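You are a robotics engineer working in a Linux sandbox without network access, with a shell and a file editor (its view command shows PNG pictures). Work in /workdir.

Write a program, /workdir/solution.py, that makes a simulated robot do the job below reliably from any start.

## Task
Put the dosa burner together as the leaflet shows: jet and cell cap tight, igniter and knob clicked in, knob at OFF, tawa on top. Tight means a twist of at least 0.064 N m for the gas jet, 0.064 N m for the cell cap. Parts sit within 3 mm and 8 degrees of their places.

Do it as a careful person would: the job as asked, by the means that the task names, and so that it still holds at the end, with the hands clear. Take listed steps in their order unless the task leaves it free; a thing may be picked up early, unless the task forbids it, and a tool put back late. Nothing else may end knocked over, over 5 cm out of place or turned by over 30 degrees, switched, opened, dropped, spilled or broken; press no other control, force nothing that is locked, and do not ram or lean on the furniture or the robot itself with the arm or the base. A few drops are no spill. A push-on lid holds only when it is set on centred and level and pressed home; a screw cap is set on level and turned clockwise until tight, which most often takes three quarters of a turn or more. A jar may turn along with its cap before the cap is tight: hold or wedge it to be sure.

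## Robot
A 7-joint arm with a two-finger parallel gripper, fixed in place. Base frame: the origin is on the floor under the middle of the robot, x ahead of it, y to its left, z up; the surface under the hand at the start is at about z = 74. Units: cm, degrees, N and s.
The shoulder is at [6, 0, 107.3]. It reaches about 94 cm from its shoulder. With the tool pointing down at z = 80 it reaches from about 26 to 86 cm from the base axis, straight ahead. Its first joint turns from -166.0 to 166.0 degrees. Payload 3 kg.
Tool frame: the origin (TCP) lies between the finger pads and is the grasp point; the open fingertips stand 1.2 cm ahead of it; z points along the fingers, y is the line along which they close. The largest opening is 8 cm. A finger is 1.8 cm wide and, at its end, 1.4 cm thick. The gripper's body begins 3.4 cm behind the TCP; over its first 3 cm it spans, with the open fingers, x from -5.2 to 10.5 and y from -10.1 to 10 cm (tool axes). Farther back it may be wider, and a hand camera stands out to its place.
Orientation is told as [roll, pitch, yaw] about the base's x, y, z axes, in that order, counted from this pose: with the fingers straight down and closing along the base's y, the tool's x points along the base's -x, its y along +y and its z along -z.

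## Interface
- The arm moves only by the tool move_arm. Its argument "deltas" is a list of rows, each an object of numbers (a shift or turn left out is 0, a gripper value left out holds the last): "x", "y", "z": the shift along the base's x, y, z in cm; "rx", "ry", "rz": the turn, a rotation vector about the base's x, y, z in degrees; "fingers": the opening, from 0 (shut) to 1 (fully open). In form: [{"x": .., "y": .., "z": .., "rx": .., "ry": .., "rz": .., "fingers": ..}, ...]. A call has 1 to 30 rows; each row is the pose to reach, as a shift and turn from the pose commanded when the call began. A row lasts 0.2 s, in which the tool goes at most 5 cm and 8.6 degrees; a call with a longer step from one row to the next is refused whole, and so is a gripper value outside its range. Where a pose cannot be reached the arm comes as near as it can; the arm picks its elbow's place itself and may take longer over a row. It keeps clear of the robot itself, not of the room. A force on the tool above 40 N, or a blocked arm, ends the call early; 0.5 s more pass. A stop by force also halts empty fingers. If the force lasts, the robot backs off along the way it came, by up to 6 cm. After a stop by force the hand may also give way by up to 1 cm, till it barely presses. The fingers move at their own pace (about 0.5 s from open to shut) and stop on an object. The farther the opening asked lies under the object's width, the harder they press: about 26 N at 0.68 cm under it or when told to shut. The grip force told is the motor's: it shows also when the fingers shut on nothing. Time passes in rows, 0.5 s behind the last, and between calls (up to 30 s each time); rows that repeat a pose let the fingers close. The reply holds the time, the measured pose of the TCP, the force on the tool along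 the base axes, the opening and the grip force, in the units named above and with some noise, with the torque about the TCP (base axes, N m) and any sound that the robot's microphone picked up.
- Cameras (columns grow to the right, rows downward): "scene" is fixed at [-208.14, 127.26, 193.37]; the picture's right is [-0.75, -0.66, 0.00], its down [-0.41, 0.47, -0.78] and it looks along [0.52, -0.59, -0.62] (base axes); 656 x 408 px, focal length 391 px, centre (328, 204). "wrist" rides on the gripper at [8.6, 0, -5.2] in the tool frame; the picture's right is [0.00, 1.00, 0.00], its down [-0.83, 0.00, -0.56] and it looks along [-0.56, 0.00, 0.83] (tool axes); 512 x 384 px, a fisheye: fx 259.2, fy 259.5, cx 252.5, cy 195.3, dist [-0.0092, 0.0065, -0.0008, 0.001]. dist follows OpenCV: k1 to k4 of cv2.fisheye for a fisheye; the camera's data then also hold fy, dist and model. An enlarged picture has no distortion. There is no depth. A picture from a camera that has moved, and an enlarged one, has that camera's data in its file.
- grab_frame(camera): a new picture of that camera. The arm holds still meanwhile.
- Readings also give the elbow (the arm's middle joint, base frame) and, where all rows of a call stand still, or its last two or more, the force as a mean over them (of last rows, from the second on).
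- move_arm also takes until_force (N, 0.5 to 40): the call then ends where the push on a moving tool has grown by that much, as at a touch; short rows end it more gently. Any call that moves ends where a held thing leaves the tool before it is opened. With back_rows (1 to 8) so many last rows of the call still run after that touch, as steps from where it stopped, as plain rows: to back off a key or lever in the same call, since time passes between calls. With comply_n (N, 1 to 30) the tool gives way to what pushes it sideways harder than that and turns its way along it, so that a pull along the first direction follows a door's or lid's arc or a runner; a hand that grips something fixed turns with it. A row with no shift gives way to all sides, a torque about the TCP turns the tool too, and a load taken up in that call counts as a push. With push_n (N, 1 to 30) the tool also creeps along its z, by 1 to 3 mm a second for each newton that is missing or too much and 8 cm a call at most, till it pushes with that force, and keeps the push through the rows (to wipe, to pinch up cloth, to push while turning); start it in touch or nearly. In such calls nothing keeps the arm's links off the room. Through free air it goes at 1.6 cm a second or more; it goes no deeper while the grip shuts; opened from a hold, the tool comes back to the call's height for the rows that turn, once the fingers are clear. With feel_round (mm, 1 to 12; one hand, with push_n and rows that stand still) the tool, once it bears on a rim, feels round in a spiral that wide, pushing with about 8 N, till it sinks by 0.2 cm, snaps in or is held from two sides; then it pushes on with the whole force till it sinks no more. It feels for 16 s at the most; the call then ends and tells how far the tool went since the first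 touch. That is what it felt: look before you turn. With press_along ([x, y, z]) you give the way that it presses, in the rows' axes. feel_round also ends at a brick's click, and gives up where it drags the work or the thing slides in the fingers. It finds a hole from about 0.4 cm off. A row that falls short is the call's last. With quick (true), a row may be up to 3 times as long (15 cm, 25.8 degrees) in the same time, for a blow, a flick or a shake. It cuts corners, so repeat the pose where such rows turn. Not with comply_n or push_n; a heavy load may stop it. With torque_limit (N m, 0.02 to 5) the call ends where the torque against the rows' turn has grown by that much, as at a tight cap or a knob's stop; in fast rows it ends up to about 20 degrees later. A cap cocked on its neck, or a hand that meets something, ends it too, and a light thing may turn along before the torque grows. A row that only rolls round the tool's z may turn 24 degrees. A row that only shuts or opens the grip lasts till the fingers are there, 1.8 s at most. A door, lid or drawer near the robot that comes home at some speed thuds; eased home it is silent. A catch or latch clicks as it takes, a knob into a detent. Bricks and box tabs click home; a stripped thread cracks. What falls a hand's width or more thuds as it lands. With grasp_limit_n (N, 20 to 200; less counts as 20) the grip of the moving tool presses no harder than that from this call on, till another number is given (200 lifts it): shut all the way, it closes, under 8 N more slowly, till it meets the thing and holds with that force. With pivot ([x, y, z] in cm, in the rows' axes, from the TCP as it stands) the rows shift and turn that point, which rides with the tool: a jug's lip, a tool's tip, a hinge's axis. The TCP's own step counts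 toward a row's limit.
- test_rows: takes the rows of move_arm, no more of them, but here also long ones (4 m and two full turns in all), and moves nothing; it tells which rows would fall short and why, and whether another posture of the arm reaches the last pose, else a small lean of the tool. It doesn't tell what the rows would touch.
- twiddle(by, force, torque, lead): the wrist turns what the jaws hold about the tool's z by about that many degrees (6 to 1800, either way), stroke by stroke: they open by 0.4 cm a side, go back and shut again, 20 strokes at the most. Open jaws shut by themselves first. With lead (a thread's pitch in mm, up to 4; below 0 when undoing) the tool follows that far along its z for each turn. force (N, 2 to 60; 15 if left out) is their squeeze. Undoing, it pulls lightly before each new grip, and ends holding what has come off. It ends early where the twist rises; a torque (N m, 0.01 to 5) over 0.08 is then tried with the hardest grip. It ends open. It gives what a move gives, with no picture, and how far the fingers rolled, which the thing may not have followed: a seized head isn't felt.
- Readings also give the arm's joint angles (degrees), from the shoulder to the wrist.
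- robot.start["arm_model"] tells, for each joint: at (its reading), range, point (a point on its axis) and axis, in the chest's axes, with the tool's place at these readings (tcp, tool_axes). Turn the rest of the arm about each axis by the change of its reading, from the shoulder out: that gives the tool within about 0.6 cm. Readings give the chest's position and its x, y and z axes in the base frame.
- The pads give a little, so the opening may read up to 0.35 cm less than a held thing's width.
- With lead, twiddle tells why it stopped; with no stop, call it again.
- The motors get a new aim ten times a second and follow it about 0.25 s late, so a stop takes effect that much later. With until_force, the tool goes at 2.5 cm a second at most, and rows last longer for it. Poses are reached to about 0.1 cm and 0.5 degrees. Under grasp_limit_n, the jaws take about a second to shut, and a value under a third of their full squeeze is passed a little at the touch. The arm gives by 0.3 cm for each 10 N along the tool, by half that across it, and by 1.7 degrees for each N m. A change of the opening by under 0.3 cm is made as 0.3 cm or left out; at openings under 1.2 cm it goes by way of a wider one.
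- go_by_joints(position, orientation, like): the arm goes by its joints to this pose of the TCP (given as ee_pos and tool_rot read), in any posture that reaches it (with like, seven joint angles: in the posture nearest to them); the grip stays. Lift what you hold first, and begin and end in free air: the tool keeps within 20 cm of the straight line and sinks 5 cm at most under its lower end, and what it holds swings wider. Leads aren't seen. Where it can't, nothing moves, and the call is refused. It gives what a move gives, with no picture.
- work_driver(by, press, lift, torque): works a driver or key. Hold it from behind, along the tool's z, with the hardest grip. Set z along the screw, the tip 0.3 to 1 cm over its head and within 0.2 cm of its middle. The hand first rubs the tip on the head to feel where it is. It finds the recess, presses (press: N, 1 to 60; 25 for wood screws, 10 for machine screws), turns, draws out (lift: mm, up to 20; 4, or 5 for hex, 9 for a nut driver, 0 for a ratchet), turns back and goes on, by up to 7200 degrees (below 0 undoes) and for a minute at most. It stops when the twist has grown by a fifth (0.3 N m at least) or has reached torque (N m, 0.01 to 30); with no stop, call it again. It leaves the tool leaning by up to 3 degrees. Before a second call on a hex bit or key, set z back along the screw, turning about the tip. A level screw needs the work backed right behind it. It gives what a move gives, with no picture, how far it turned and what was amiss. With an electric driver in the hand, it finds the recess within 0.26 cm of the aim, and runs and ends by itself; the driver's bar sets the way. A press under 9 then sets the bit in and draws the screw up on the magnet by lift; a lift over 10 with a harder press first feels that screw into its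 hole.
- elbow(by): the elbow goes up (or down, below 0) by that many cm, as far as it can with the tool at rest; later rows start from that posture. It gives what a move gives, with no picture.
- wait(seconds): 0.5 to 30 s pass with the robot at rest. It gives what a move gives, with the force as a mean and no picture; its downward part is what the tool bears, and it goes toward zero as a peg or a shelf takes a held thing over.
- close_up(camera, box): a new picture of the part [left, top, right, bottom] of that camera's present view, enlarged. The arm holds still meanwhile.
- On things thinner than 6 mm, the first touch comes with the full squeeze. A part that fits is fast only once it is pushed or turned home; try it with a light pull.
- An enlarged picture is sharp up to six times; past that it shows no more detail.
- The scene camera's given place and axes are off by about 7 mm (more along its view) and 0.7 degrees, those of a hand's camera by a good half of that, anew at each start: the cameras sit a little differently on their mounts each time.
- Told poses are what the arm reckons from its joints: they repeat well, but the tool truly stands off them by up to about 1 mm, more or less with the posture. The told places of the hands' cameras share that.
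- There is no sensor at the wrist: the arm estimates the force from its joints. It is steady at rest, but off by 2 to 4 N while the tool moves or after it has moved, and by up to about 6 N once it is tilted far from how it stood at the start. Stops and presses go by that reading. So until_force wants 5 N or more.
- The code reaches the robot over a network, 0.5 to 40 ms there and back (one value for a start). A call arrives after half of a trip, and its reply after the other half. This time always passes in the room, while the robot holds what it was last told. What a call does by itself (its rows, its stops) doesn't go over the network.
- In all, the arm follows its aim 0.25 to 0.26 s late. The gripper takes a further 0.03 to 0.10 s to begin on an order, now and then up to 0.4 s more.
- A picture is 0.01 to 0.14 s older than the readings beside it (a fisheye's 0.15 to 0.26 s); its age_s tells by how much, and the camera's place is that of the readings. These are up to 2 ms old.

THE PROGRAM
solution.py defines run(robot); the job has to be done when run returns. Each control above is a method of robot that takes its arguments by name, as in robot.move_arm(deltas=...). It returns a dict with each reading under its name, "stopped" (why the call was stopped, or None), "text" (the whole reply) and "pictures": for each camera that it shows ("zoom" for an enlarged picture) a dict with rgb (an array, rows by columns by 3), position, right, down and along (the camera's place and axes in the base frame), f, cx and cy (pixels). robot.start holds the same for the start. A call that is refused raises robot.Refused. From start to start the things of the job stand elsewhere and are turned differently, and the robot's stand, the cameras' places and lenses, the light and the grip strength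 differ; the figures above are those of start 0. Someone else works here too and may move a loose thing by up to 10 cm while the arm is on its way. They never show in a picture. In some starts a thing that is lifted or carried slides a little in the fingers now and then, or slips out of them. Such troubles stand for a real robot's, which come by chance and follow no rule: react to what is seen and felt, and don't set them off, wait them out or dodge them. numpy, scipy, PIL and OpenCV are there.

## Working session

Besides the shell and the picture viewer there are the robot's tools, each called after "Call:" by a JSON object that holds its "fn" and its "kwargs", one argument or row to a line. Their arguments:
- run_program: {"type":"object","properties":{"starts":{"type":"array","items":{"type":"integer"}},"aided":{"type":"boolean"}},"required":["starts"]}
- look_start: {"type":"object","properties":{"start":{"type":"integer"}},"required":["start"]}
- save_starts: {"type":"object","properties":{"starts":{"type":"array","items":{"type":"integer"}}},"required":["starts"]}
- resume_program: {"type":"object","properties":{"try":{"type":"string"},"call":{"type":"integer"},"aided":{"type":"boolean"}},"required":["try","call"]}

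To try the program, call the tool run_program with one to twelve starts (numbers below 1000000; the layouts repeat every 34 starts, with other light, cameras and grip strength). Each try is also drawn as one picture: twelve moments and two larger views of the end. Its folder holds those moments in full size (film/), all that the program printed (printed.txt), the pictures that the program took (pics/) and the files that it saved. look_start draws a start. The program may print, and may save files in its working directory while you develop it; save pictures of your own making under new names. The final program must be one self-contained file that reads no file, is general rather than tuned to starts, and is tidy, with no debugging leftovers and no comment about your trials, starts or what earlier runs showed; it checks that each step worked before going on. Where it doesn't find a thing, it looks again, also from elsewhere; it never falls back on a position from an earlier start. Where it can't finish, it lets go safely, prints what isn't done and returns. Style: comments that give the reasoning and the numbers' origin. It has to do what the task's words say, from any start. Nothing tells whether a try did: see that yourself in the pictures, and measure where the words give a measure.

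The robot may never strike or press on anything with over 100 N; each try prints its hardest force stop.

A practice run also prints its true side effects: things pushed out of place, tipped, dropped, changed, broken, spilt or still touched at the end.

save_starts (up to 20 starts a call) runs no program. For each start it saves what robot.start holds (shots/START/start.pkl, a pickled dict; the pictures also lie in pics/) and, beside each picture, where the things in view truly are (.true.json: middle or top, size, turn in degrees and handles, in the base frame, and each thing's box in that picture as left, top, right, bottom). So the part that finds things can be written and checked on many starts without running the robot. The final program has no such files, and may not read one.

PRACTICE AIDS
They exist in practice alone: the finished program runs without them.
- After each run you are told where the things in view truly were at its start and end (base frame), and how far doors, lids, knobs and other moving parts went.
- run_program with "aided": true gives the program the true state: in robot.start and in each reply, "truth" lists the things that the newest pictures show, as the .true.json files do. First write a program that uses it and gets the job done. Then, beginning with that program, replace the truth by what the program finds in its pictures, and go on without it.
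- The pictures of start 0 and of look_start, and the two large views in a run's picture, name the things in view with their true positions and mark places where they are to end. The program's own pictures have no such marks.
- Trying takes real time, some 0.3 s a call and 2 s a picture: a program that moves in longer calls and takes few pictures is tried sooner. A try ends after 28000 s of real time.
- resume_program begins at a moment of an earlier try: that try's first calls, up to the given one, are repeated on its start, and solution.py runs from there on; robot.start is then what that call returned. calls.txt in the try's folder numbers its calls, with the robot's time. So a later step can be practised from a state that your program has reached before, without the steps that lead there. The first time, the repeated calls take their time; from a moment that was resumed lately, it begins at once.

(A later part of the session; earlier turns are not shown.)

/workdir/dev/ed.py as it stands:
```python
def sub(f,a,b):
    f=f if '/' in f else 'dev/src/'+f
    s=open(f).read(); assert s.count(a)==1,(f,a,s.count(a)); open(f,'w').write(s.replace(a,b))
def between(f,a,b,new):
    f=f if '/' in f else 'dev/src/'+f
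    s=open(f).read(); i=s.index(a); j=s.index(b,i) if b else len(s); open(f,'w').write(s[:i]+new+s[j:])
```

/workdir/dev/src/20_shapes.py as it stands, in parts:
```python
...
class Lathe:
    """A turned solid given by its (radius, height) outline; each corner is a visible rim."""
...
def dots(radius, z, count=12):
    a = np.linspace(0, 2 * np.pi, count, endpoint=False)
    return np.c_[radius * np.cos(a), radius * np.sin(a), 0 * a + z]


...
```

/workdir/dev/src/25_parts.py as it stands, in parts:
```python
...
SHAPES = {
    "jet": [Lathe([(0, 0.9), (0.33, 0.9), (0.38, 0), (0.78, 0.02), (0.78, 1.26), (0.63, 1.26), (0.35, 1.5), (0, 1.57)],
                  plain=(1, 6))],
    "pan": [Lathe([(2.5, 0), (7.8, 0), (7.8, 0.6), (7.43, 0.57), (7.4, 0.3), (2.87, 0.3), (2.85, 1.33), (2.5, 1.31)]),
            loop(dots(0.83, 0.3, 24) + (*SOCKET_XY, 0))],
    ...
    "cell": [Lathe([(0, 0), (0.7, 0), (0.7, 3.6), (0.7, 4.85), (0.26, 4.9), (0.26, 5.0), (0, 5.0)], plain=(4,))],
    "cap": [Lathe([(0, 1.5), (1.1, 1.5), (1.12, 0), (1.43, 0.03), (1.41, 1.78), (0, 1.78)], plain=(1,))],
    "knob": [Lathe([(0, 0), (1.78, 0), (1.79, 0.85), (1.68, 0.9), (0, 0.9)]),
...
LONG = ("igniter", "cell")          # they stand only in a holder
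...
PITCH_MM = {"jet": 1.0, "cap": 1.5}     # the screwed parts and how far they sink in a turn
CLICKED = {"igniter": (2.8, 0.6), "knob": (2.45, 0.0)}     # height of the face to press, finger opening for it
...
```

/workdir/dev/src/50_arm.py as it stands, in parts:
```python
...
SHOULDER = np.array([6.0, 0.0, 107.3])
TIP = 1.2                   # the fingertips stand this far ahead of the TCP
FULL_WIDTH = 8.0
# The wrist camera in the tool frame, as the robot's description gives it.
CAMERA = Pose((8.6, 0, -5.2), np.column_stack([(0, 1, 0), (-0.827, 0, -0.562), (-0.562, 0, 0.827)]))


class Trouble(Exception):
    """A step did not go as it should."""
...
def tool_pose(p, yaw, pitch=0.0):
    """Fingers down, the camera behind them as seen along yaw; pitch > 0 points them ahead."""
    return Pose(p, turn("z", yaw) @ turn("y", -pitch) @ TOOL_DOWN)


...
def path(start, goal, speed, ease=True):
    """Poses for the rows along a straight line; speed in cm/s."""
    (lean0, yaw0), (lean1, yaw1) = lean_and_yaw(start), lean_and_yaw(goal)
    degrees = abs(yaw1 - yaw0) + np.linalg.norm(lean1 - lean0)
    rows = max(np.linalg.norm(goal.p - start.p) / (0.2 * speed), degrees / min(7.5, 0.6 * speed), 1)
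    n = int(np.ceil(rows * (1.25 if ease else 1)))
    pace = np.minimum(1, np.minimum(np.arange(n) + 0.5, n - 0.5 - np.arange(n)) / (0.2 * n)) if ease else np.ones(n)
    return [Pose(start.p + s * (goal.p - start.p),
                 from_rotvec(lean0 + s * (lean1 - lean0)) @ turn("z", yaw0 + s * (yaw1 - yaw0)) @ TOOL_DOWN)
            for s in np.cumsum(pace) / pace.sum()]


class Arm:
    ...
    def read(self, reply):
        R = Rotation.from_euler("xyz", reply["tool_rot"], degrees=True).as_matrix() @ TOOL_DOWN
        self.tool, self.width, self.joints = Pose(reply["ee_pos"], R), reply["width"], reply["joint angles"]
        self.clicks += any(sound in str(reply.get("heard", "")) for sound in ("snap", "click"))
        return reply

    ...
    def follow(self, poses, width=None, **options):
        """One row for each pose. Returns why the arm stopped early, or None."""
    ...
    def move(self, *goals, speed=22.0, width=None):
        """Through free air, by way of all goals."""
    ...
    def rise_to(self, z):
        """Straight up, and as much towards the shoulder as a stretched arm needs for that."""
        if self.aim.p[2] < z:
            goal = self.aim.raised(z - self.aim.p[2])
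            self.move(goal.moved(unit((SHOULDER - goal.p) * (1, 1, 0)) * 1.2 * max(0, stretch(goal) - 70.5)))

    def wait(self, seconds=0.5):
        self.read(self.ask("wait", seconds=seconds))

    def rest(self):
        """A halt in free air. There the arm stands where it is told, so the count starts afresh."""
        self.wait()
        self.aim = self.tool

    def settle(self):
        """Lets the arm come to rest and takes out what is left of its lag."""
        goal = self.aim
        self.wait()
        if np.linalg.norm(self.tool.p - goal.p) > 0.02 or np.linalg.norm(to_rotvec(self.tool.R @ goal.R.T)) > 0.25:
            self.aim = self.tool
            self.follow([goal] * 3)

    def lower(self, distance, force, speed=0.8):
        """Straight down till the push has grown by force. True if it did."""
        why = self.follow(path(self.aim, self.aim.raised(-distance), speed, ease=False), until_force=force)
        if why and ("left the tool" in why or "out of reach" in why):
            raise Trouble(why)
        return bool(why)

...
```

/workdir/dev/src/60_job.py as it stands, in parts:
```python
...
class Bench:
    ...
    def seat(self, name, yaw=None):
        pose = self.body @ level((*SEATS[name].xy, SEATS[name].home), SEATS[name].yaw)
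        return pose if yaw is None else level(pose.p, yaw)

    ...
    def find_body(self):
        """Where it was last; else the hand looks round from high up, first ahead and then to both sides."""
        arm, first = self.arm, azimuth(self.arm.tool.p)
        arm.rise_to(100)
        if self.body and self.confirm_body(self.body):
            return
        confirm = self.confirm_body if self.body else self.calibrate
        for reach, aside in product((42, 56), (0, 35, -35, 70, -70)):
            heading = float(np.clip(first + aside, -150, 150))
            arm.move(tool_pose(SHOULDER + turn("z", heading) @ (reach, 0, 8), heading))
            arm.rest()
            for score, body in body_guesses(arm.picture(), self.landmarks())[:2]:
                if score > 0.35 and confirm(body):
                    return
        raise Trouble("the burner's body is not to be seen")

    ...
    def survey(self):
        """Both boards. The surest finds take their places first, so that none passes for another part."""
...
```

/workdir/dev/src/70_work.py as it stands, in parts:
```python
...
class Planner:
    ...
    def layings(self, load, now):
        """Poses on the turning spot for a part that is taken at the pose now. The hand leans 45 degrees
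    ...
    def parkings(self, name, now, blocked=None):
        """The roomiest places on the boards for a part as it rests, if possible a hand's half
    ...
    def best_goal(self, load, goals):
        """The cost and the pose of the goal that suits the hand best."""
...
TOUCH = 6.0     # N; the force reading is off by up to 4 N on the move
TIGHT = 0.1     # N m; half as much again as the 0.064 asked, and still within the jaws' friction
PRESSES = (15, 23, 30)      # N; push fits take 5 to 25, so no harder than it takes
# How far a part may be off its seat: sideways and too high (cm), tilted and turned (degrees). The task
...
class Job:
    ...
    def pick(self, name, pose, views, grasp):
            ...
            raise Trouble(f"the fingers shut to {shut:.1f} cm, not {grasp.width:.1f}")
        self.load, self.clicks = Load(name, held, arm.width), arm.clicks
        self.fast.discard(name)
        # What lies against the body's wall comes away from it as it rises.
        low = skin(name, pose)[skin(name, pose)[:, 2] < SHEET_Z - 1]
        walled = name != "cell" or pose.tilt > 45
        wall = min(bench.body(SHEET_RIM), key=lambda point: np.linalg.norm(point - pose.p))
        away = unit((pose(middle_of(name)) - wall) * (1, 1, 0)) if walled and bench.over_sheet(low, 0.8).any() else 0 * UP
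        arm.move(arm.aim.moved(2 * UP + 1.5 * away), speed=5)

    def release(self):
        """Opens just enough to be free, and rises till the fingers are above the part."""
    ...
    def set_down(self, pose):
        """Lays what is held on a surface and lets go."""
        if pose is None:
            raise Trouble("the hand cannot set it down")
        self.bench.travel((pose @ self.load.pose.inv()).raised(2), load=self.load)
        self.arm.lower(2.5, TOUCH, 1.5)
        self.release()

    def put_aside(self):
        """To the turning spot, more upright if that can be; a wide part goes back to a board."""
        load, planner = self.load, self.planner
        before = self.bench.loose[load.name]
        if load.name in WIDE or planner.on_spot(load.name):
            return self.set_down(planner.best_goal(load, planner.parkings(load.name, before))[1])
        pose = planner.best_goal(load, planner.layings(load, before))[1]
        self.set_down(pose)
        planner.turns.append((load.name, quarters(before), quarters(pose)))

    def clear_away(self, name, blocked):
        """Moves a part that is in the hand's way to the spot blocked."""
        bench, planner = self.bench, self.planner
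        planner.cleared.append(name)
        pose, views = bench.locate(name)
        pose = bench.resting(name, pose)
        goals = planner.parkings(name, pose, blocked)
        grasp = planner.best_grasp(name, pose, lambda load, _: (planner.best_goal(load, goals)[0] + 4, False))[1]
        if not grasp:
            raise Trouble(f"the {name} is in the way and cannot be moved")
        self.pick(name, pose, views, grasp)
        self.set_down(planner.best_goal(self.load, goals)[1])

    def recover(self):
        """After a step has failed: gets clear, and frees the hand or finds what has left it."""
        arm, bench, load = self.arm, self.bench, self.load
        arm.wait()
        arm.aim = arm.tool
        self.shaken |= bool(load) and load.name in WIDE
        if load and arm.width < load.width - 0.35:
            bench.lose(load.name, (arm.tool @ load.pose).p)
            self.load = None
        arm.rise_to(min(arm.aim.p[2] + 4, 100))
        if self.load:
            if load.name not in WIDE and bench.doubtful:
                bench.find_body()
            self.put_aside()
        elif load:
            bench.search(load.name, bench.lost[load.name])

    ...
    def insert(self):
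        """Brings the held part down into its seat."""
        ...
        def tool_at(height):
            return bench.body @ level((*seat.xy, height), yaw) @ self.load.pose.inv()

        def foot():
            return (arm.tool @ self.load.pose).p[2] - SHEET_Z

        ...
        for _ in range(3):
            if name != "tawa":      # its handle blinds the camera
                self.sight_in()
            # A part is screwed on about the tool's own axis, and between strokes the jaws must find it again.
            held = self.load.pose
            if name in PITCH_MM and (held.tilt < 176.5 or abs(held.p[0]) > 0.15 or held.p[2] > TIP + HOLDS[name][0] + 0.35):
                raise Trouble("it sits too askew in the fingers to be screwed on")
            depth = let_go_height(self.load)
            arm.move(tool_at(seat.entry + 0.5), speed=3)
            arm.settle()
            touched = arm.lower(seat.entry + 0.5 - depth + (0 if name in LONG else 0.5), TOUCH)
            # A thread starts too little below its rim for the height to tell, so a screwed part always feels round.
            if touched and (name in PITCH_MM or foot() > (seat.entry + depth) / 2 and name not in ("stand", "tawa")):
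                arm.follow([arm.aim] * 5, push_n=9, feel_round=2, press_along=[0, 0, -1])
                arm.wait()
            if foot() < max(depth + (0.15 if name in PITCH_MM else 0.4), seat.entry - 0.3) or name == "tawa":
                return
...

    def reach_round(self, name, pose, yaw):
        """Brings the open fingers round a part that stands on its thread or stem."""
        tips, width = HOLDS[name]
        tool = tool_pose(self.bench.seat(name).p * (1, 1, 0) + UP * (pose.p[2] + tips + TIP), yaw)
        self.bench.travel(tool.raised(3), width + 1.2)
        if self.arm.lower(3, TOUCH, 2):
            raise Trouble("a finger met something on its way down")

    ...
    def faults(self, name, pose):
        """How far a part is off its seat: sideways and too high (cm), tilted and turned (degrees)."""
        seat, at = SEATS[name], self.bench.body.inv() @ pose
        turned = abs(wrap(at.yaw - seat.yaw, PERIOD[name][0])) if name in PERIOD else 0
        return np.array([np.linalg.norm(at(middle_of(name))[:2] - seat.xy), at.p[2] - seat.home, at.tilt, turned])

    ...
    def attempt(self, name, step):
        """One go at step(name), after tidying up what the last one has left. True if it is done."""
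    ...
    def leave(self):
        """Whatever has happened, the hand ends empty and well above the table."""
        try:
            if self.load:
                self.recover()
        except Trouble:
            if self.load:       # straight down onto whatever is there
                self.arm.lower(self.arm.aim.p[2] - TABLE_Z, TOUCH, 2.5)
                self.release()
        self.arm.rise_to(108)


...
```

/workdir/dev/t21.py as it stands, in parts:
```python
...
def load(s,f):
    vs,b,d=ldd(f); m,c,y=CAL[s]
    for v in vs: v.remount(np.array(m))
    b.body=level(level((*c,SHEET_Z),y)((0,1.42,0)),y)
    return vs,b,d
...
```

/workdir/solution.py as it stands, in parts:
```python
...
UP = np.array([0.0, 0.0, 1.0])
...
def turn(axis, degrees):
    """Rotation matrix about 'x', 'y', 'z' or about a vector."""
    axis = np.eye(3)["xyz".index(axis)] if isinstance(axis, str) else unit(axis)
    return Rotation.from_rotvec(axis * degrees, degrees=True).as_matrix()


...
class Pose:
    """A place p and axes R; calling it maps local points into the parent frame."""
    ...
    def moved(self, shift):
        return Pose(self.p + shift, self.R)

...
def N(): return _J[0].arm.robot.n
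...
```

```bash
cd /workdir && cat > /tmp/e2.py <<'E'
import sys; sys.path.insert(0,'dev')
from ed import *
between('25_parts.py','    "jet": [Lathe','    "pan": [Lathe','''    "jet": [Lathe([(0, 0.9), (0.33, 0.9), (0.38, 0), (0.68, 0), (0.765, 0.08), (0.76, 1.25), (0.63, 1.25),
                   (0.35, 1.49), (0, 1.56)], plain=(1, 3, 7))],
''')
sub('25_parts.py','(1.43, 0.03), (1.41, 1.78), (0, 1.78)]','(1.42, 0.03), (1.41, 1.74), (1.355, 1.78), (0, 1.78)]')
sub('50_arm.py','''    rows = max(np.linalg.norm(goal.p - start.p) / (0.2 * speed), degrees / min(7.5, 0.6 * speed), 1)
''','''    seconds = max(np.linalg.norm(goal.p - start.p) / speed, (start.p[2] - goal.p[2]) / SINKING)
    rows = max(seconds / 0.2, degrees / min(7.5, 0.6 * speed), 1)
''')
sub('50_arm.py','''FULL_WIDTH = 8.0
''','''FULL_WIDTH = 8.0
# Sideways all things slide away, downwards none does. The arm gives 1 cm for 33 N and stops 0.25 s
# after it has met 40 N, so at this speed (cm/s) even a blind hit stays at 90 N.
SINKING = 6.0
''')
sub('50_arm.py','''        self.clicks += any(''','''        self.burden = -reply["contact_force"][2]
        self.clicks += any(''')
between('70_work.py','''            arm.move(tool_at(seat.entry + 0.5), speed=3)''','''    def reach_round''','''            deep_enough = depth + 0.1 if name in PITCH_MM else max(depth + 0.4, seat.entry - 0.3)
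            for aside in PECKS if name in PITCH_MM else PECKS[:1]:
                arm.move(tool_at(seat.entry + 0.5) @ Pose(aside), speed=3)
                arm.settle()
                touched = arm.lower(seat.entry + 0.5 - depth + (0 if name in LONG else 0.5), TOUCH)
                if touched and foot() > (seat.entry + depth) / 2 and name not in (*PITCH_MM, "stand", "tawa"):
                    arm.follow([arm.aim] * 5, push_n=9, feel_round=2, press_along=[0, 0, -1])
                    arm.wait()
                if foot() < deep_enough or name == "tawa":
                    return
                self.lift(UP * (seat.entry + 0.6 - foot()))
            self.lift(UP * 0.6)
        raise Trouble("it does not go in")

''')
sub('70_work.py','''        arm.move(arm.aim.moved(2 * UP + 1.5 * away), speed=5)
''','''        self.lift(2 * UP + 1.5 * away)

    def lift(self, shift):
        """Takes the load up a little and weighs it. A part that has caught in its seat brings along
        the body, which bears on the hand with 12 N; of the parts only the tawa weighs over 2 N."""
        arm, start, name = self.arm, self.arm.aim, self.load.name
        seated = self.faults(name, arm.tool @ self.load.pose)[0] < 1.5
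        arm.move(start.moved(shift), speed=4)
        arm.wait()
        if seated and name != "tawa" and arm.burden > 6:
            arm.move(start, speed=2)
            self.release()
            self.fast |= {name} & set(CLICKED)
            self.bench.doubtful = True
            raise Trouble("it has caught in its seat")
''')
sub('70_work.py','''PRESSES = (15''','''# A screwed part has 0.5 mm of play, and feeling round with it would drag the body. It is set down
# lightly at the middle and then at six places round it, till it sinks to where its thread starts.
PECKS = np.r_[[0 * UP], dots(0.09, 0, 6)]
PRESSES = (15''')
between('70_work.py','''        try:
            if self.load:
                self.recover()''','''        self.arm.rise_to(108)''','''        if self.load:       # back to where it was taken
            self.set_down(self.bench.loose[self.load.name])
''')
sub('70_work.py','''        pose = planner.best_goal(load, planner.layings(load, before))[1]
''','''        pose = planner.best_goal(load, planner.layings(load, before))[1] or before
''')
sub('70_work.py','''planner.parkings(load.name, before))[1])''','''planner.parkings(load.name, before))[1] or before)''')
sub('70_work.py','''        self.set_down(planner.best_goal(self.load, goals)[1])''','''        self.set_down(planner.best_goal(self.load, goals)[1] or pose)''')
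sub('70_work.py','''        if pose is None:
            raise Trouble("the hand cannot set it down")
''','')
sub('60_job.py','''            arm.move(tool_pose(SHOULDER + turn("z", heading) @ (reach, 0, 8), heading))
            arm.rest()
''','''            arm.follow(path(arm.aim, tool_pose(SHOULDER + turn("z", heading) @ (reach, 0, 8), heading), 22))
            arm.rest()      # from so high up a picture serves even if the pose was not quite reached
''')
E
python3 /tmp/e2.py; grep -n "def dots" -A4 dev/src/20_shapes.py; cat > dev/x_jet.py <<'E'
def _run(robot):
    job=Job(robot); b=job.bench; b.find_body(); b.survey()
    for n in ('jet','cap'):
        for _ in range(4):
            if job.attempt(n,job.advance): break
    job.leave()
E
bash dev/mk.sh dev/x_jet.py; python3 -m pyflakes solution.py | head -5
```

```text
106:def dots(radius, z, count=12):
107-    a = np.linspace(0, 2 * np.pi, count, endpoint=False)
108-    return np.c_[radius * np.cos(a), radius * np.sin(a), 0 * a + z]
109-
110-
python3.13: No module named pyflakes
```

Call:
{"fn": "run_program", "kwargs": {
  "starts": [82,60,22,80,85,36,5,86,49,53],
  "aided": true
}}

```text
start 82: the program ran to its end; ended at 350 s after 114 calls; force stops 0; side effects: none; picture: runs/038_start82/film.png
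truly, at the start (base frame, cm): steel burner body middle [50.9, 41.7, 78.7], turned -46.0 degrees; drip pan middle [14.8, 60.2, 75.7], turned -5.0 degrees; burner cup middle [38.1, 56.4, 76.3], turned -48.0 degrees; flame ring middle [31.7, 50.7, 75.8], turned -48.0 degrees; burner top middle [25.9, 45.2, 75.7], turned -48.0 degrees; round pan stand middle [30.8, 75.4, 78.0], turned -140.0 degrees; igniter cell middle [71.8, 8.6, 77.5], turned -48.0 degrees; black iron tawa middle [70.8, 20.4, 77.4], turned -138.0 degrees; gas jet middle [33.8, 62.8, 75.7], turned -49.0 degrees; spark igniter middle [41.4, 64.0, 75.6], turned -20.0 degrees; gas knob middle [65.8, 4.1, 76.2], turned -48.0 degrees; cell cap middle [55.3, 17.3, 75.9], turned -48.0 degrees; parts board middle [30.0, 62.9, 75.1], turned -48.0 degrees
truly, at the end (base frame, cm): steel burner body middle [50.7, 41.5, 78.7], turned -46.0 degrees; drip pan middle [14.8, 60.2, 75.7], turned -5.0 degrees; burner cup middle [38.1, 56.4, 76.3], turned -48.0 degrees; flame ring middle [31.7, 50.7, 75.8], turned -48.0 degrees; burner top middle [25.9, 45.2, 75.7], turned -48.0 degrees; round pan stand middle [30.8, 75.4, 78.0], turned -140.0 degrees; igniter cell middle [71.8, 8.6, 77.5], turned -48.0 degrees; black iron tawa middle [70.8, 20.4, 77.4], turned -138.0 degrees; gas jet middle [51.7, 42.5, 83.5], turned -98.0 degrees; spark igniter middle [41.4, 64.0, 75.6], turned -19.0 degrees; gas knob middle [65.8, 4.1, 76.2], turned -48.0 degrees; cell cap middle [37.9, 39.1, 82.1], turned 24.0 degrees; parts board middle [30.0, 62.9, 75.1], turned -48.0 degrees

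start 60: the program ran to its end; ended at 356 s after 115 calls; force stops 0; side effects: none; picture: runs/038_start60/film.png
truly, at the start (base frame, cm): steel burner body middle [43.6, 42.3, 78.7], turned -45.0 degrees; drip pan middle [15.3, 64.5, 75.7], turned -48.0 degrees; burner cup middle [34.7, 60.6, 76.3], turned -48.0 degrees; flame ring middle [26.0, 56.1, 75.8], turned 2.0 degrees; burner top middle [21.1, 48.3, 75.7], turned 56.0 degrees; round pan stand middle [30.0, 76.8, 78.0], turned -48.0 degrees; igniter cell middle [70.8, 12.5, 77.5], turned -40.0 degrees; black iron tawa middle [68.1, 24.1, 77.4], turned -130.0 degrees; gas jet middle [29.7, 62.8, 75.7], turned -48.0 degrees; spark igniter middle [45.3, 66.4, 75.6], turned 58.0 degrees; gas knob middle [65.5, 7.2, 76.2], turned -40.0 degrees; cell cap middle [53.3, 18.8, 75.9], turned -40.0 degrees; parts board middle [67.7, 23.6, 75.1], turned -40.0 degrees
truly, at the end (base frame, cm): steel burner body middle [43.5, 42.2, 78.7], turned -44.0 degrees; drip pan middle [15.3, 64.5, 75.7], turned -48.0 degrees; burner cup middle [34.7, 60.6, 76.3], turned -48.0 degrees; flame ring middle [26.0, 56.1, 75.8], turned 2.0 degrees; burner top middle [21.1, 48.3, 75.7], turned 56.0 degrees; round pan stand middle [30.0, 76.8, 78.0], turned -48.0 degrees; igniter cell middle [70.8, 12.5, 77.5], turned -40.0 degrees; black iron tawa middle [68.1, 24.1, 77.4], turned -130.0 degrees; gas jet middle [44.5, 43.2, 83.5], turned -123.0 degrees; spark igniter middle [45.5, 66.3, 75.6], turned -31.0 degrees; gas knob middle [65.5, 7.2, 76.2], turned -40.0 degrees; cell cap middle [30.7, 39.4, 82.1], turned -106.0 degrees; parts board middle [26.6, 66.9, 75.1], turned -48.0 degrees

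start 22: the program ran to its end; ended at 366 s after 115 calls; force stops 0; side effects: none; picture: runs/038_start22/film.png
truly, at the start (base frame, cm): steel burner body middle [49.6, 39.7, 78.7], turned -45.0 degrees; drip pan middle [14.4, 58.0, 75.7], turned -141.0 degrees; burner cup middle [36.0, 56.5, 76.3], turned -50.0 degrees; flame ring middle [29.4, 51.0, 75.8], turned -50.0 degrees; burner top middle [23.8, 43.5, 75.7], turned 147.0 degrees; round pan stand middle [31.9, 73.0, 78.0], turned -50.0 degrees; igniter cell middle [73.2, 8.1, 77.5], turned -43.0 degrees; black iron tawa middle [71.0, 19.7, 77.4], turned -133.0 degrees; gas jet middle [27.7, 59.6, 75.7], turned -41.0 degrees; spark igniter middle [42.9, 62.6, 77.0], turned -50.0 degrees; gas knob middle [67.6, 3.0, 76.2], turned -43.0 degrees; cell cap middle [55.9, 15.2, 75.9], turned -43.0 degrees; parts board middle [70.6, 19.3, 75.1], turned -43.0 degrees
truly, at the end (base frame, cm): steel burner body middle [49.5, 39.5, 78.7], turned -45.0 degrees; drip pan middle [14.4, 58.0, 75.7], turned -141.0 degrees; burner cup middle [36.0, 56.5, 76.3], turned -50.0 degrees; flame ring middle [29.4, 51.0, 75.8], turned -50.0 degrees; burner top middle [23.8, 43.5, 75.7], turned 147.0 degrees; round pan stand middle [31.9, 73.0, 78.0], turned -50.0 degrees; igniter cell middle [73.2, 8.1, 77.5], turned -43.0 degrees; black iron tawa middle [71.0, 19.7, 77.4], turned -133.0 degrees; gas jet middle [50.5, 40.5, 83.5], turned -88.0 degrees; spark igniter middle [42.9, 62.6, 77.0], turned -50.0 degrees; gas knob middle [67.6, 3.0, 76.2], turned -43.0 degrees; cell cap middle [36.8, 36.8, 82.1], turned 99.0 degrees; parts board middle [28.1, 63.2, 75.1], turned -50.0 degrees

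start 80: the program ran to its end; ended at 350 s after 122 calls; force stops 0; side effects: none; picture: runs/038_start80/film.png
truly, at the start (base frame, cm): steel burner body middle [54.0, 31.8, 78.7], turned -45.0 degrees; drip pan middle [20.6, 48.2, 75.7], turned -43.0 degrees; burner cup middle [40.3, 45.8, 76.3], turned -43.0 degrees; flame ring middle [34.4, 39.5, 75.8], turned -43.0 degrees; burner top middle [26.2, 34.0, 75.7], turned 161.0 degrees; round pan stand middle [36.3, 63.1, 78.0], turned 50.0 degrees; igniter cell middle [79.3, -0.9, 77.5], turned -40.0 degrees; black iron tawa middle [76.6, 10.6, 77.4], turned -130.0 degrees; gas jet middle [30.4, 44.0, 75.7], turned -143.0 degrees; spark igniter middle [46.5, 55.4, 75.6], turned 60.0 degrees; gas knob middle [73.9, -6.2, 76.2], turned -40.0 degrees; cell cap middle [61.7, 5.5, 75.9], turned -40.0 degrees; parts board middle [31.7, 51.5, 75.1], turned -43.0 degrees
truly, at the end (base frame, cm): steel burner body middle [53.9, 31.7, 78.7], turned -45.0 degrees; drip pan middle [20.6, 48.2, 75.7], turned -43.0 degrees; burner cup middle [40.3, 45.8, 76.3], turned -43.0 degrees; flame ring middle [34.4, 39.5, 75.8], turned -43.0 degrees; burner top middle [26.2, 34.0, 75.7], turned 161.0 degrees; round pan stand middle [36.3, 63.1, 78.0], turned 50.0 degrees; igniter cell middle [79.3, -0.9, 77.5], turned -40.0 degrees; black iron tawa middle [76.6, 10.6, 77.4], turned -130.0 degrees; gas jet middle [54.9, 32.7, 83.5], turned 109.0 degrees; spark igniter middle [46.5, 55.4, 75.6], turned 60.0 degrees; gas knob middle [73.9, -6.2, 76.2], turned -40.0 degrees; cell cap middle [41.1, 29.1, 82.1], turned 20.0 degrees; parts board middle [31.7, 51.5, 75.1], turned -43.0 degrees

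start 85: the program ran to its end; ended at 333 s after 116 calls; force stops 0; side effects: none; picture: runs/038_start85/film.png
truly, at the start (base frame, cm): steel burner body middle [58.4, 41.1, 78.7], turned -47.0 degrees; drip pan middle [21.3, 57.4, 75.7], turned -58.0 degrees; burner cup middle [45.7, 55.9, 76.3], turned -43.0 degrees; flame ring middle [39.8, 49.6, 75.8], turned -43.0 degrees; burner top middle [32.1, 40.9, 75.7], turned 105.0 degrees; round pan stand middle [39.5, 71.6, 78.0], turned -43.0 degrees; igniter cell middle [81.0, 8.2, 77.5], turned -48.0 degrees; black iron tawa middle [80.0, 20.0, 77.4], turned -138.0 degrees; gas jet middle [34.7, 52.8, 75.7], turned 111.0 degrees; spark igniter middle [56.0, 62.7, 75.6], turned 118.0 degrees; gas knob middle [74.9, 3.8, 76.2], turned -48.0 degrees; cell cap middle [64.5, 17.0, 75.9], turned -48.0 degrees
truly, at the end (base frame, cm): steel burner body middle [58.4, 41.0, 78.7], turned -46.0 degrees; drip pan middle [21.3, 57.4, 75.7], turned -58.0 degrees; burner cup middle [45.7, 55.9, 76.3], turned -43.0 degrees; flame ring middle [39.8, 49.6, 75.8], turned -43.0 degrees; burner top middle [32.1, 40.9, 75.7], turned 105.0 degrees; round pan stand middle [39.5, 71.6, 78.0], turned -43.0 degrees; igniter cell middle [81.0, 8.2, 77.5], turned -48.0 degrees; black iron tawa middle [80.0, 20.0, 77.4], turned -138.0 degrees; gas jet middle [59.4, 42.0, 83.5], turned 30.0 degrees; spark igniter middle [55.8, 62.6, 75.6], turned -155.0 degrees; gas knob middle [74.9, 3.8, 76.2], turned -48.0 degrees; cell cap middle [45.5, 38.7, 82.1], turned 13.0 degrees; parts board middle [37.0, 61.5, 75.1], turned -43.0 degrees

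start 36: the program ran to its end; ended at 358 s after 114 calls; force stops 0; side effects: none; picture: runs/038_start36/film.png
truly, at the start (base frame, cm): steel burner body middle [42.2, 45.9, 78.7], turned -46.0 degrees; drip pan middle [10.6, 69.6, 75.7], turned -55.0 degrees; burner cup middle [29.4, 63.2, 76.3], turned -55.0 degrees; flame ring middle [22.3, 59.6, 75.8], turned 135.0 degrees; burner top middle [16.0, 53.5, 75.7], turned -55.0 degrees; round pan stand middle [26.8, 79.9, 78.0], turned -55.0 degrees; igniter cell middle [66.3, 18.7, 77.5], turned -45.0 degrees; black iron tawa middle [64.7, 30.5, 77.4], turned -135.0 degrees; gas jet middle [24.6, 66.0, 75.7], turned -55.0 degrees; spark igniter middle [35.6, 70.5, 75.6], turned 81.0 degrees; gas knob middle [60.5, 13.9, 76.2], turned -45.0 degrees; cell cap middle [49.4, 26.5, 75.9], turned -45.0 degrees
truly, at the end (base frame, cm): steel burner body middle [42.2, 45.8, 78.7], turned -46.0 degrees; drip pan middle [10.6, 69.6, 75.7], turned -55.0 degrees; burner cup middle [29.4, 63.2, 76.3], turned -55.0 degrees; flame ring middle [22.3, 59.6, 75.8], turned 135.0 degrees; burner top middle [16.0, 53.5, 75.7], turned -55.0 degrees; round pan stand middle [26.8, 79.9, 78.0], turned -55.0 degrees; igniter cell middle [66.3, 18.7, 77.5], turned -45.0 degrees; black iron tawa middle [64.7, 30.5, 77.4], turned -135.0 degrees; gas jet middle [43.2, 46.8, 83.5], turned -119.0 degrees; spark igniter middle [35.6, 70.5, 75.6], turned 81.0 degrees; gas knob middle [60.5, 13.9, 76.2], turned -45.0 degrees; cell cap middle [29.3, 43.5, 82.1], turned -81.0 degrees; parts board middle [22.1, 70.5, 75.1], turned -55.0 degrees

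start 5: the program ran to its end; ended at 346 s after 116 calls; force stops 0; side effects: none; picture: runs/038_start5/film.png
truly, at the start (base frame, cm): steel burner body middle [54.4, 36.8, 78.7], turned -42.0 degrees; drip pan middle [23.0, 59.3, 75.7], turned -37.0 degrees; burner cup middle [45.3, 55.6, 76.3], turned -45.0 degrees; flame ring middle [39.2, 49.5, 75.8], turned -45.0 degrees; burner top middle [32.3, 39.9, 75.7], turned -19.0 degrees; round pan stand middle [39.7, 71.6, 78.0], turned -45.0 degrees; igniter cell middle [80.0, 10.6, 77.5], turned -46.0 degrees; black iron tawa middle [78.6, 22.4, 77.4], turned -136.0 degrees; gas jet middle [36.2, 56.6, 75.7], turned 92.0 degrees; spark igniter middle [49.6, 64.2, 75.6], turned 52.0 degrees; gas knob middle [74.2, 5.9, 76.2], turned -46.0 degrees; cell cap middle [63.2, 18.7, 75.9], turned -46.0 degrees; parts board middle [78.1, 22.0, 75.1], turned -46.0 degrees
truly, at the end (base frame, cm): steel burner body middle [54.3, 36.7, 78.7], turned -42.0 degrees; drip pan middle [23.0, 59.3, 75.7], turned -37.0 degrees; burner cup middle [45.3, 55.6, 76.3], turned -45.0 degrees; flame ring middle [39.2, 49.5, 75.8], turned -45.0 degrees; burner top middle [32.3, 39.9, 75.7], turned -19.0 degrees; round pan stand middle [39.7, 71.6, 78.0], turned -45.0 degrees; igniter cell middle [80.0, 10.6, 77.5], turned -46.0 degrees; black iron tawa middle [78.6, 22.4, 77.4], turned -136.0 degrees; gas jet middle [55.2, 37.7, 83.5], turned 76.0 degrees; spark igniter middle [49.6, 64.2, 75.6], turned 51.0 degrees; gas knob middle [74.2, 5.9, 76.2], turned -46.0 degrees; cell cap middle [41.6, 33.4, 82.1], turned -126.0 degrees; parts board middle [36.8, 61.5, 75.1], turned -45.0 degrees

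start 86: the program ran to its end; ended at 355 s after 120 calls; force stops 0; side effects: none; picture: runs/038_start86/film.png
truly, at the start (base frame, cm): steel burner body middle [56.0, 37.5, 78.7], turned -43.0 degrees; drip pan middle [24.7, 61.8, 75.7], turned -55.0 degrees; burner cup middle [43.6, 55.5, 76.3], turned -55.0 degrees; flame ring middle [36.6, 50.6, 75.8], turned -55.0 degrees; burner top middle [30.2, 45.7, 75.7], turned -55.0 degrees; round pan stand middle [40.9, 72.2, 78.0], turned -55.0 degrees; black iron tawa middle [78.2, 20.4, 77.4], turned -137.0 degrees; gas jet middle [38.8, 58.3, 75.7], turned -55.0 degrees; spark igniter middle [52.7, 58.5, 75.6], turned 118.0 degrees; gas knob middle [73.4, 4.1, 76.2], turned -47.0 degrees; cell cap middle [62.8, 17.2, 75.9], turned -47.0 degrees; parts board middle [36.2, 62.8, 75.1], turned -55.0 degrees
truly, at the end (base frame, cm): steel burner body middle [55.7, 37.3, 78.7], turned -42.0 degrees; drip pan middle [24.7, 61.8, 75.7], turned -55.0 degrees; burner cup middle [43.6, 55.5, 76.3], turned -55.0 degrees; flame ring middle [36.6, 50.6, 75.8], turned -55.0 degrees; burner top middle [30.2, 45.7, 75.7], turned -55.0 degrees; round pan stand middle [40.9, 72.2, 78.0], turned -55.0 degrees; igniter cell middle [79.4, 8.7, 77.5], turned -47.0 degrees; black iron tawa middle [78.2, 20.4, 77.4], turned -137.0 degrees; gas jet middle [56.7, 38.3, 83.5], turned -135.0 degrees; spark igniter middle [52.7, 58.5, 75.6], turned 179.0 degrees; gas knob middle [73.4, 4.1, 76.2], turned -47.0 degrees; cell cap middle [43.1, 34.1, 82.1], turned -105.0 degrees; parts board middle [77.8, 20.1, 75.1], turned -47.0 degrees

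start 49: the program ran to its end; ended at 352 s after 121 calls; force stops 0; side effects: none; picture: runs/038_start49/film.png
truly, at the start (base frame, cm): steel burner body middle [53.3, 41.8, 78.7], turned -44.0 degrees; drip pan middle [19.5, 64.5, 75.7], turned -50.0 degrees; burner cup middle [38.7, 59.7, 76.3], turned -50.0 degrees; flame ring middle [32.1, 54.2, 75.8], turned -50.0 degrees; burner top middle [26.2, 48.9, 75.7], turned -50.0 degrees; round pan stand middle [34.7, 76.1, 78.0], turned -50.0 degrees; black iron tawa middle [75.4, 24.3, 77.4], turned -132.0 degrees; gas jet middle [33.8, 62.1, 75.7], turned -50.0 degrees; spark igniter middle [47.3, 70.0, 75.6], turned -180.0 degrees; gas knob middle [72.2, 7.5, 76.2], turned -42.0 degrees; cell cap middle [60.4, 19.5, 75.9], turned -42.0 degrees; parts board middle [30.8, 66.4, 75.1], turned -50.0 degrees
truly, at the end (base frame, cm): steel burner body middle [53.3, 41.7, 78.7], turned -44.0 degrees; drip pan middle [19.5, 64.5, 75.7], turned -50.0 degrees; burner cup middle [38.7, 59.7, 76.3], turned -50.0 degrees; flame ring middle [32.1, 54.2, 75.8], turned -50.0 degrees; burner top middle [26.2, 48.9, 75.7], turned -50.0 degrees; round pan stand middle [34.7, 76.1, 78.0], turned -50.0 degrees; igniter cell middle [77.7, 12.6, 77.5], turned -42.0 degrees; black iron tawa middle [75.4, 24.3, 77.4], turned -132.0 degrees; gas jet middle [54.2, 42.7, 83.5], turned -134.0 degrees; spark igniter middle [47.3, 70.0, 75.6], turned -178.0 degrees; gas knob middle [72.2, 7.5, 76.2], turned -42.0 degrees; cell cap middle [40.5, 38.8, 82.1], turned -83.0 degrees; parts board middle [30.8, 66.4, 75.1], turned -50.0 degrees

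start 53: the program ran to its end; ended at 358 s after 121 calls; force stops 0; side effects: none; picture: runs/038_start53/film.png
truly, at the start (base frame, cm): steel burner body middle [55.1, 45.7, 78.7], turned -44.0 degrees; drip pan middle [17.1, 65.1, 75.7], turned 29.0 degrees; burner cup middle [41.7, 59.1, 76.3], turned -45.0 degrees; flame ring middle [35.6, 53.0, 75.8], turned -45.0 degrees; burner top middle [26.7, 47.5, 75.7], turned -179.0 degrees; round pan stand middle [36.2, 75.1, 78.0], turned -45.0 degrees; igniter cell middle [76.4, 14.0, 77.5], turned -46.0 degrees; black iron tawa middle [74.9, 25.8, 77.4], turned -136.0 degrees; gas jet middle [36.6, 61.0, 75.7], turned -45.0 degrees; gas knob middle [70.6, 9.3, 76.2], turned -46.0 degrees; cell cap middle [59.6, 22.0, 75.9], turned -46.0 degrees
truly, at the end (base frame, cm): steel burner body middle [55.0, 45.6, 78.7], turned -44.0 degrees; drip pan middle [17.1, 65.1, 75.7], turned 29.0 degrees; burner cup middle [41.7, 59.1, 76.3], turned -45.0 degrees; flame ring middle [35.6, 53.0, 75.8], turned -45.0 degrees; burner top middle [26.7, 47.5, 75.7], turned -179.0 degrees; round pan stand middle [36.2, 75.1, 78.0], turned -45.0 degrees; igniter cell middle [76.4, 14.0, 77.5], turned -46.0 degrees; black iron tawa middle [74.9, 25.8, 77.4], turned -136.0 degrees; gas jet middle [56.0, 46.6, 83.5], turned -128.0 degrees; spark igniter middle [46.8, 68.7, 75.6], turned -101.0 degrees; gas knob middle [70.6, 9.3, 76.2], turned -46.0 degrees; cell cap middle [42.3, 42.7, 82.1], turned -68.0 degrees; parts board middle [33.2, 65.1, 75.1], turned -45.0 degrees
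```

```bash
cd /workdir && for d in runs/038_*; do echo $d; grep -h "lower\|inhand\|twiddle\|!!!!" $d/trace.txt | sed 's/  */ /g; s/tilt.*//; s/the twist at.*/TIGHT/' | awk '/twiddle/{t+=$3; if(/TIGHT/){print "   turned",t; t=0}; if(!/grip|jaws/)next} {print}' | cut -c1-90; done
```

```text
runs/038_start22
62 inhand jet [-0.02 -0.05 -0.05] [-0. -0.27 0.04] m 0.43 w 1.44
66 lower True [ 0.02 -0.07 1.9 ] 
   turned 1035
98 inhand cap [-0.02 -0.02 -0.04] [ 0.09 0.29 -0.02] m 0.45 w 2.7
102 lower True [ -7.14 -12.39 0.48] 
   turned 1367
runs/038_start36
62 inhand jet [-0.01 -0.01 0.1 ] [-0.02 -0.1 -0. ] m 0.42 w 1.47
66 lower True [ 0. -0.01 1.85] 
   turned 1043
98 inhand cap [-0.06 -0.02 -0.05] [-0.07 0.18 0. ] m 0.37 w 2.76
102 lower True [ -7.17 -12.34 0.46] 
   turned 1043
runs/038_start49
63 inhand jet [-0.02 0. 0. ] [ 0.05 0.26 -0.01] m 0.49 w 1.46
67 lower True [-0.03 -0.05 1.96] 
73 lower True [-0.01 -0.12 1.9 ] 
   turned 1034
105 inhand cap [-0.01 0.01 -0.04] [ 0.11 -0.05 0. ] m 0.36 w 2.77
109 lower True [ -7.27 -12.31 0.48] 
   turned 1044
runs/038_start5
62 inhand jet [ 0. -0.01 -0.04] [-0.04 -0.55 0. ] m 0.39 w 1.48
66 lower True [-0. 0.04 1.86] 
   turned 1034
100 inhand cap [-0.06 -0.01 -0.02] [ 0.17 0.12 -0.01] m 0.38 w 2.8
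104 lower True [ -7.21 -12.31 0.46] 
   turned 1043
runs/038_start53
63 inhand jet [0.07 0.02 0.14] [ 0.04 -0.31 -0. ] m 0.33 w 1.44
67 lower True [0.03 0.08 2.13] 
73 lower True [ 0. -0.08 1.87] 
   turned 1043
105 inhand cap [ 0.03 0.02 -0.07] [ 0.08 0.23 -0.02] m 0.34 w 2.81
109 lower True [ -7.18 -12.4 0.45] 
   turned 1034
runs/038_start60
62 inhand jet [ 0.02 0.02 -0.07] [ 0.06 -0.21 -0.01] m 0.42 w 1.46
66 lower True [ 0.03 -0.05 1.9 ] 
   turned 1043
98 inhand cap [-0.01 0.01 -0.06] [-0.14 0.13 0. ] m 0.39 w 2.74
102 lower True [ -7.21 -12.34 0.49] 
   turned 1183
runs/038_start80
63 inhand jet [ 0. -0.03 0.01] [ 0.13 -0.29 0.01] m 0.47 w 1.45
67 lower True [0.01 0.05 2.08] 
73 lower True [ 0. -0.06 1.87] 
   turned 1035
106 inhand cap [-0.01 -0.02 -0.01] [0.05 0.31 0.02] m 0.44 w 2.81
110 lower True [ -7.24 -12.34 0.45] 
   turned 1043
runs/038_start82
62 inhand jet [-0.03 0. -0.05] [0.01 0.17 0. ] m 0.41 w 1.45
66 lower True [ 0.02 -0.05 1.9 ] 
   turned 1035
98 inhand cap [-0.04 0.02 -0.03] [-0.22 0.38 -0.01] m 0.42 w 2.78
102 lower True [ -7.21 -12.34 0.47] 
   turned 1043
runs/038_start85
63 inhand jet [-0.03 0.01 -0.04] [-0.05 0. 0.01] m 0.44 w 1.5
67 lower True [-0.03 -0.07 1.9 ] 
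   turned 1082
100 inhand cap [-0.03 0. -0.05] [-0.11 0.06 0. ] m 0.38 w 2.74
104 lower True [ -7.15 -12.34 0.47] 
   turned 1044
runs/038_start86
63 inhand jet [0.03 0. 0.01] [-0.04 -0.23 -0. ] m 0.43 w 1.46
67 lower True [-0.03 -0.06 1.85] 
   turned 1034
100 inhand cap [ 0.04 0.02 -0.08] [ 0.04 0.14 -0.02] m 0.38 w 2.79
104 lower True [ -7.19 -12.3 0.46] 
   turned 1043
```

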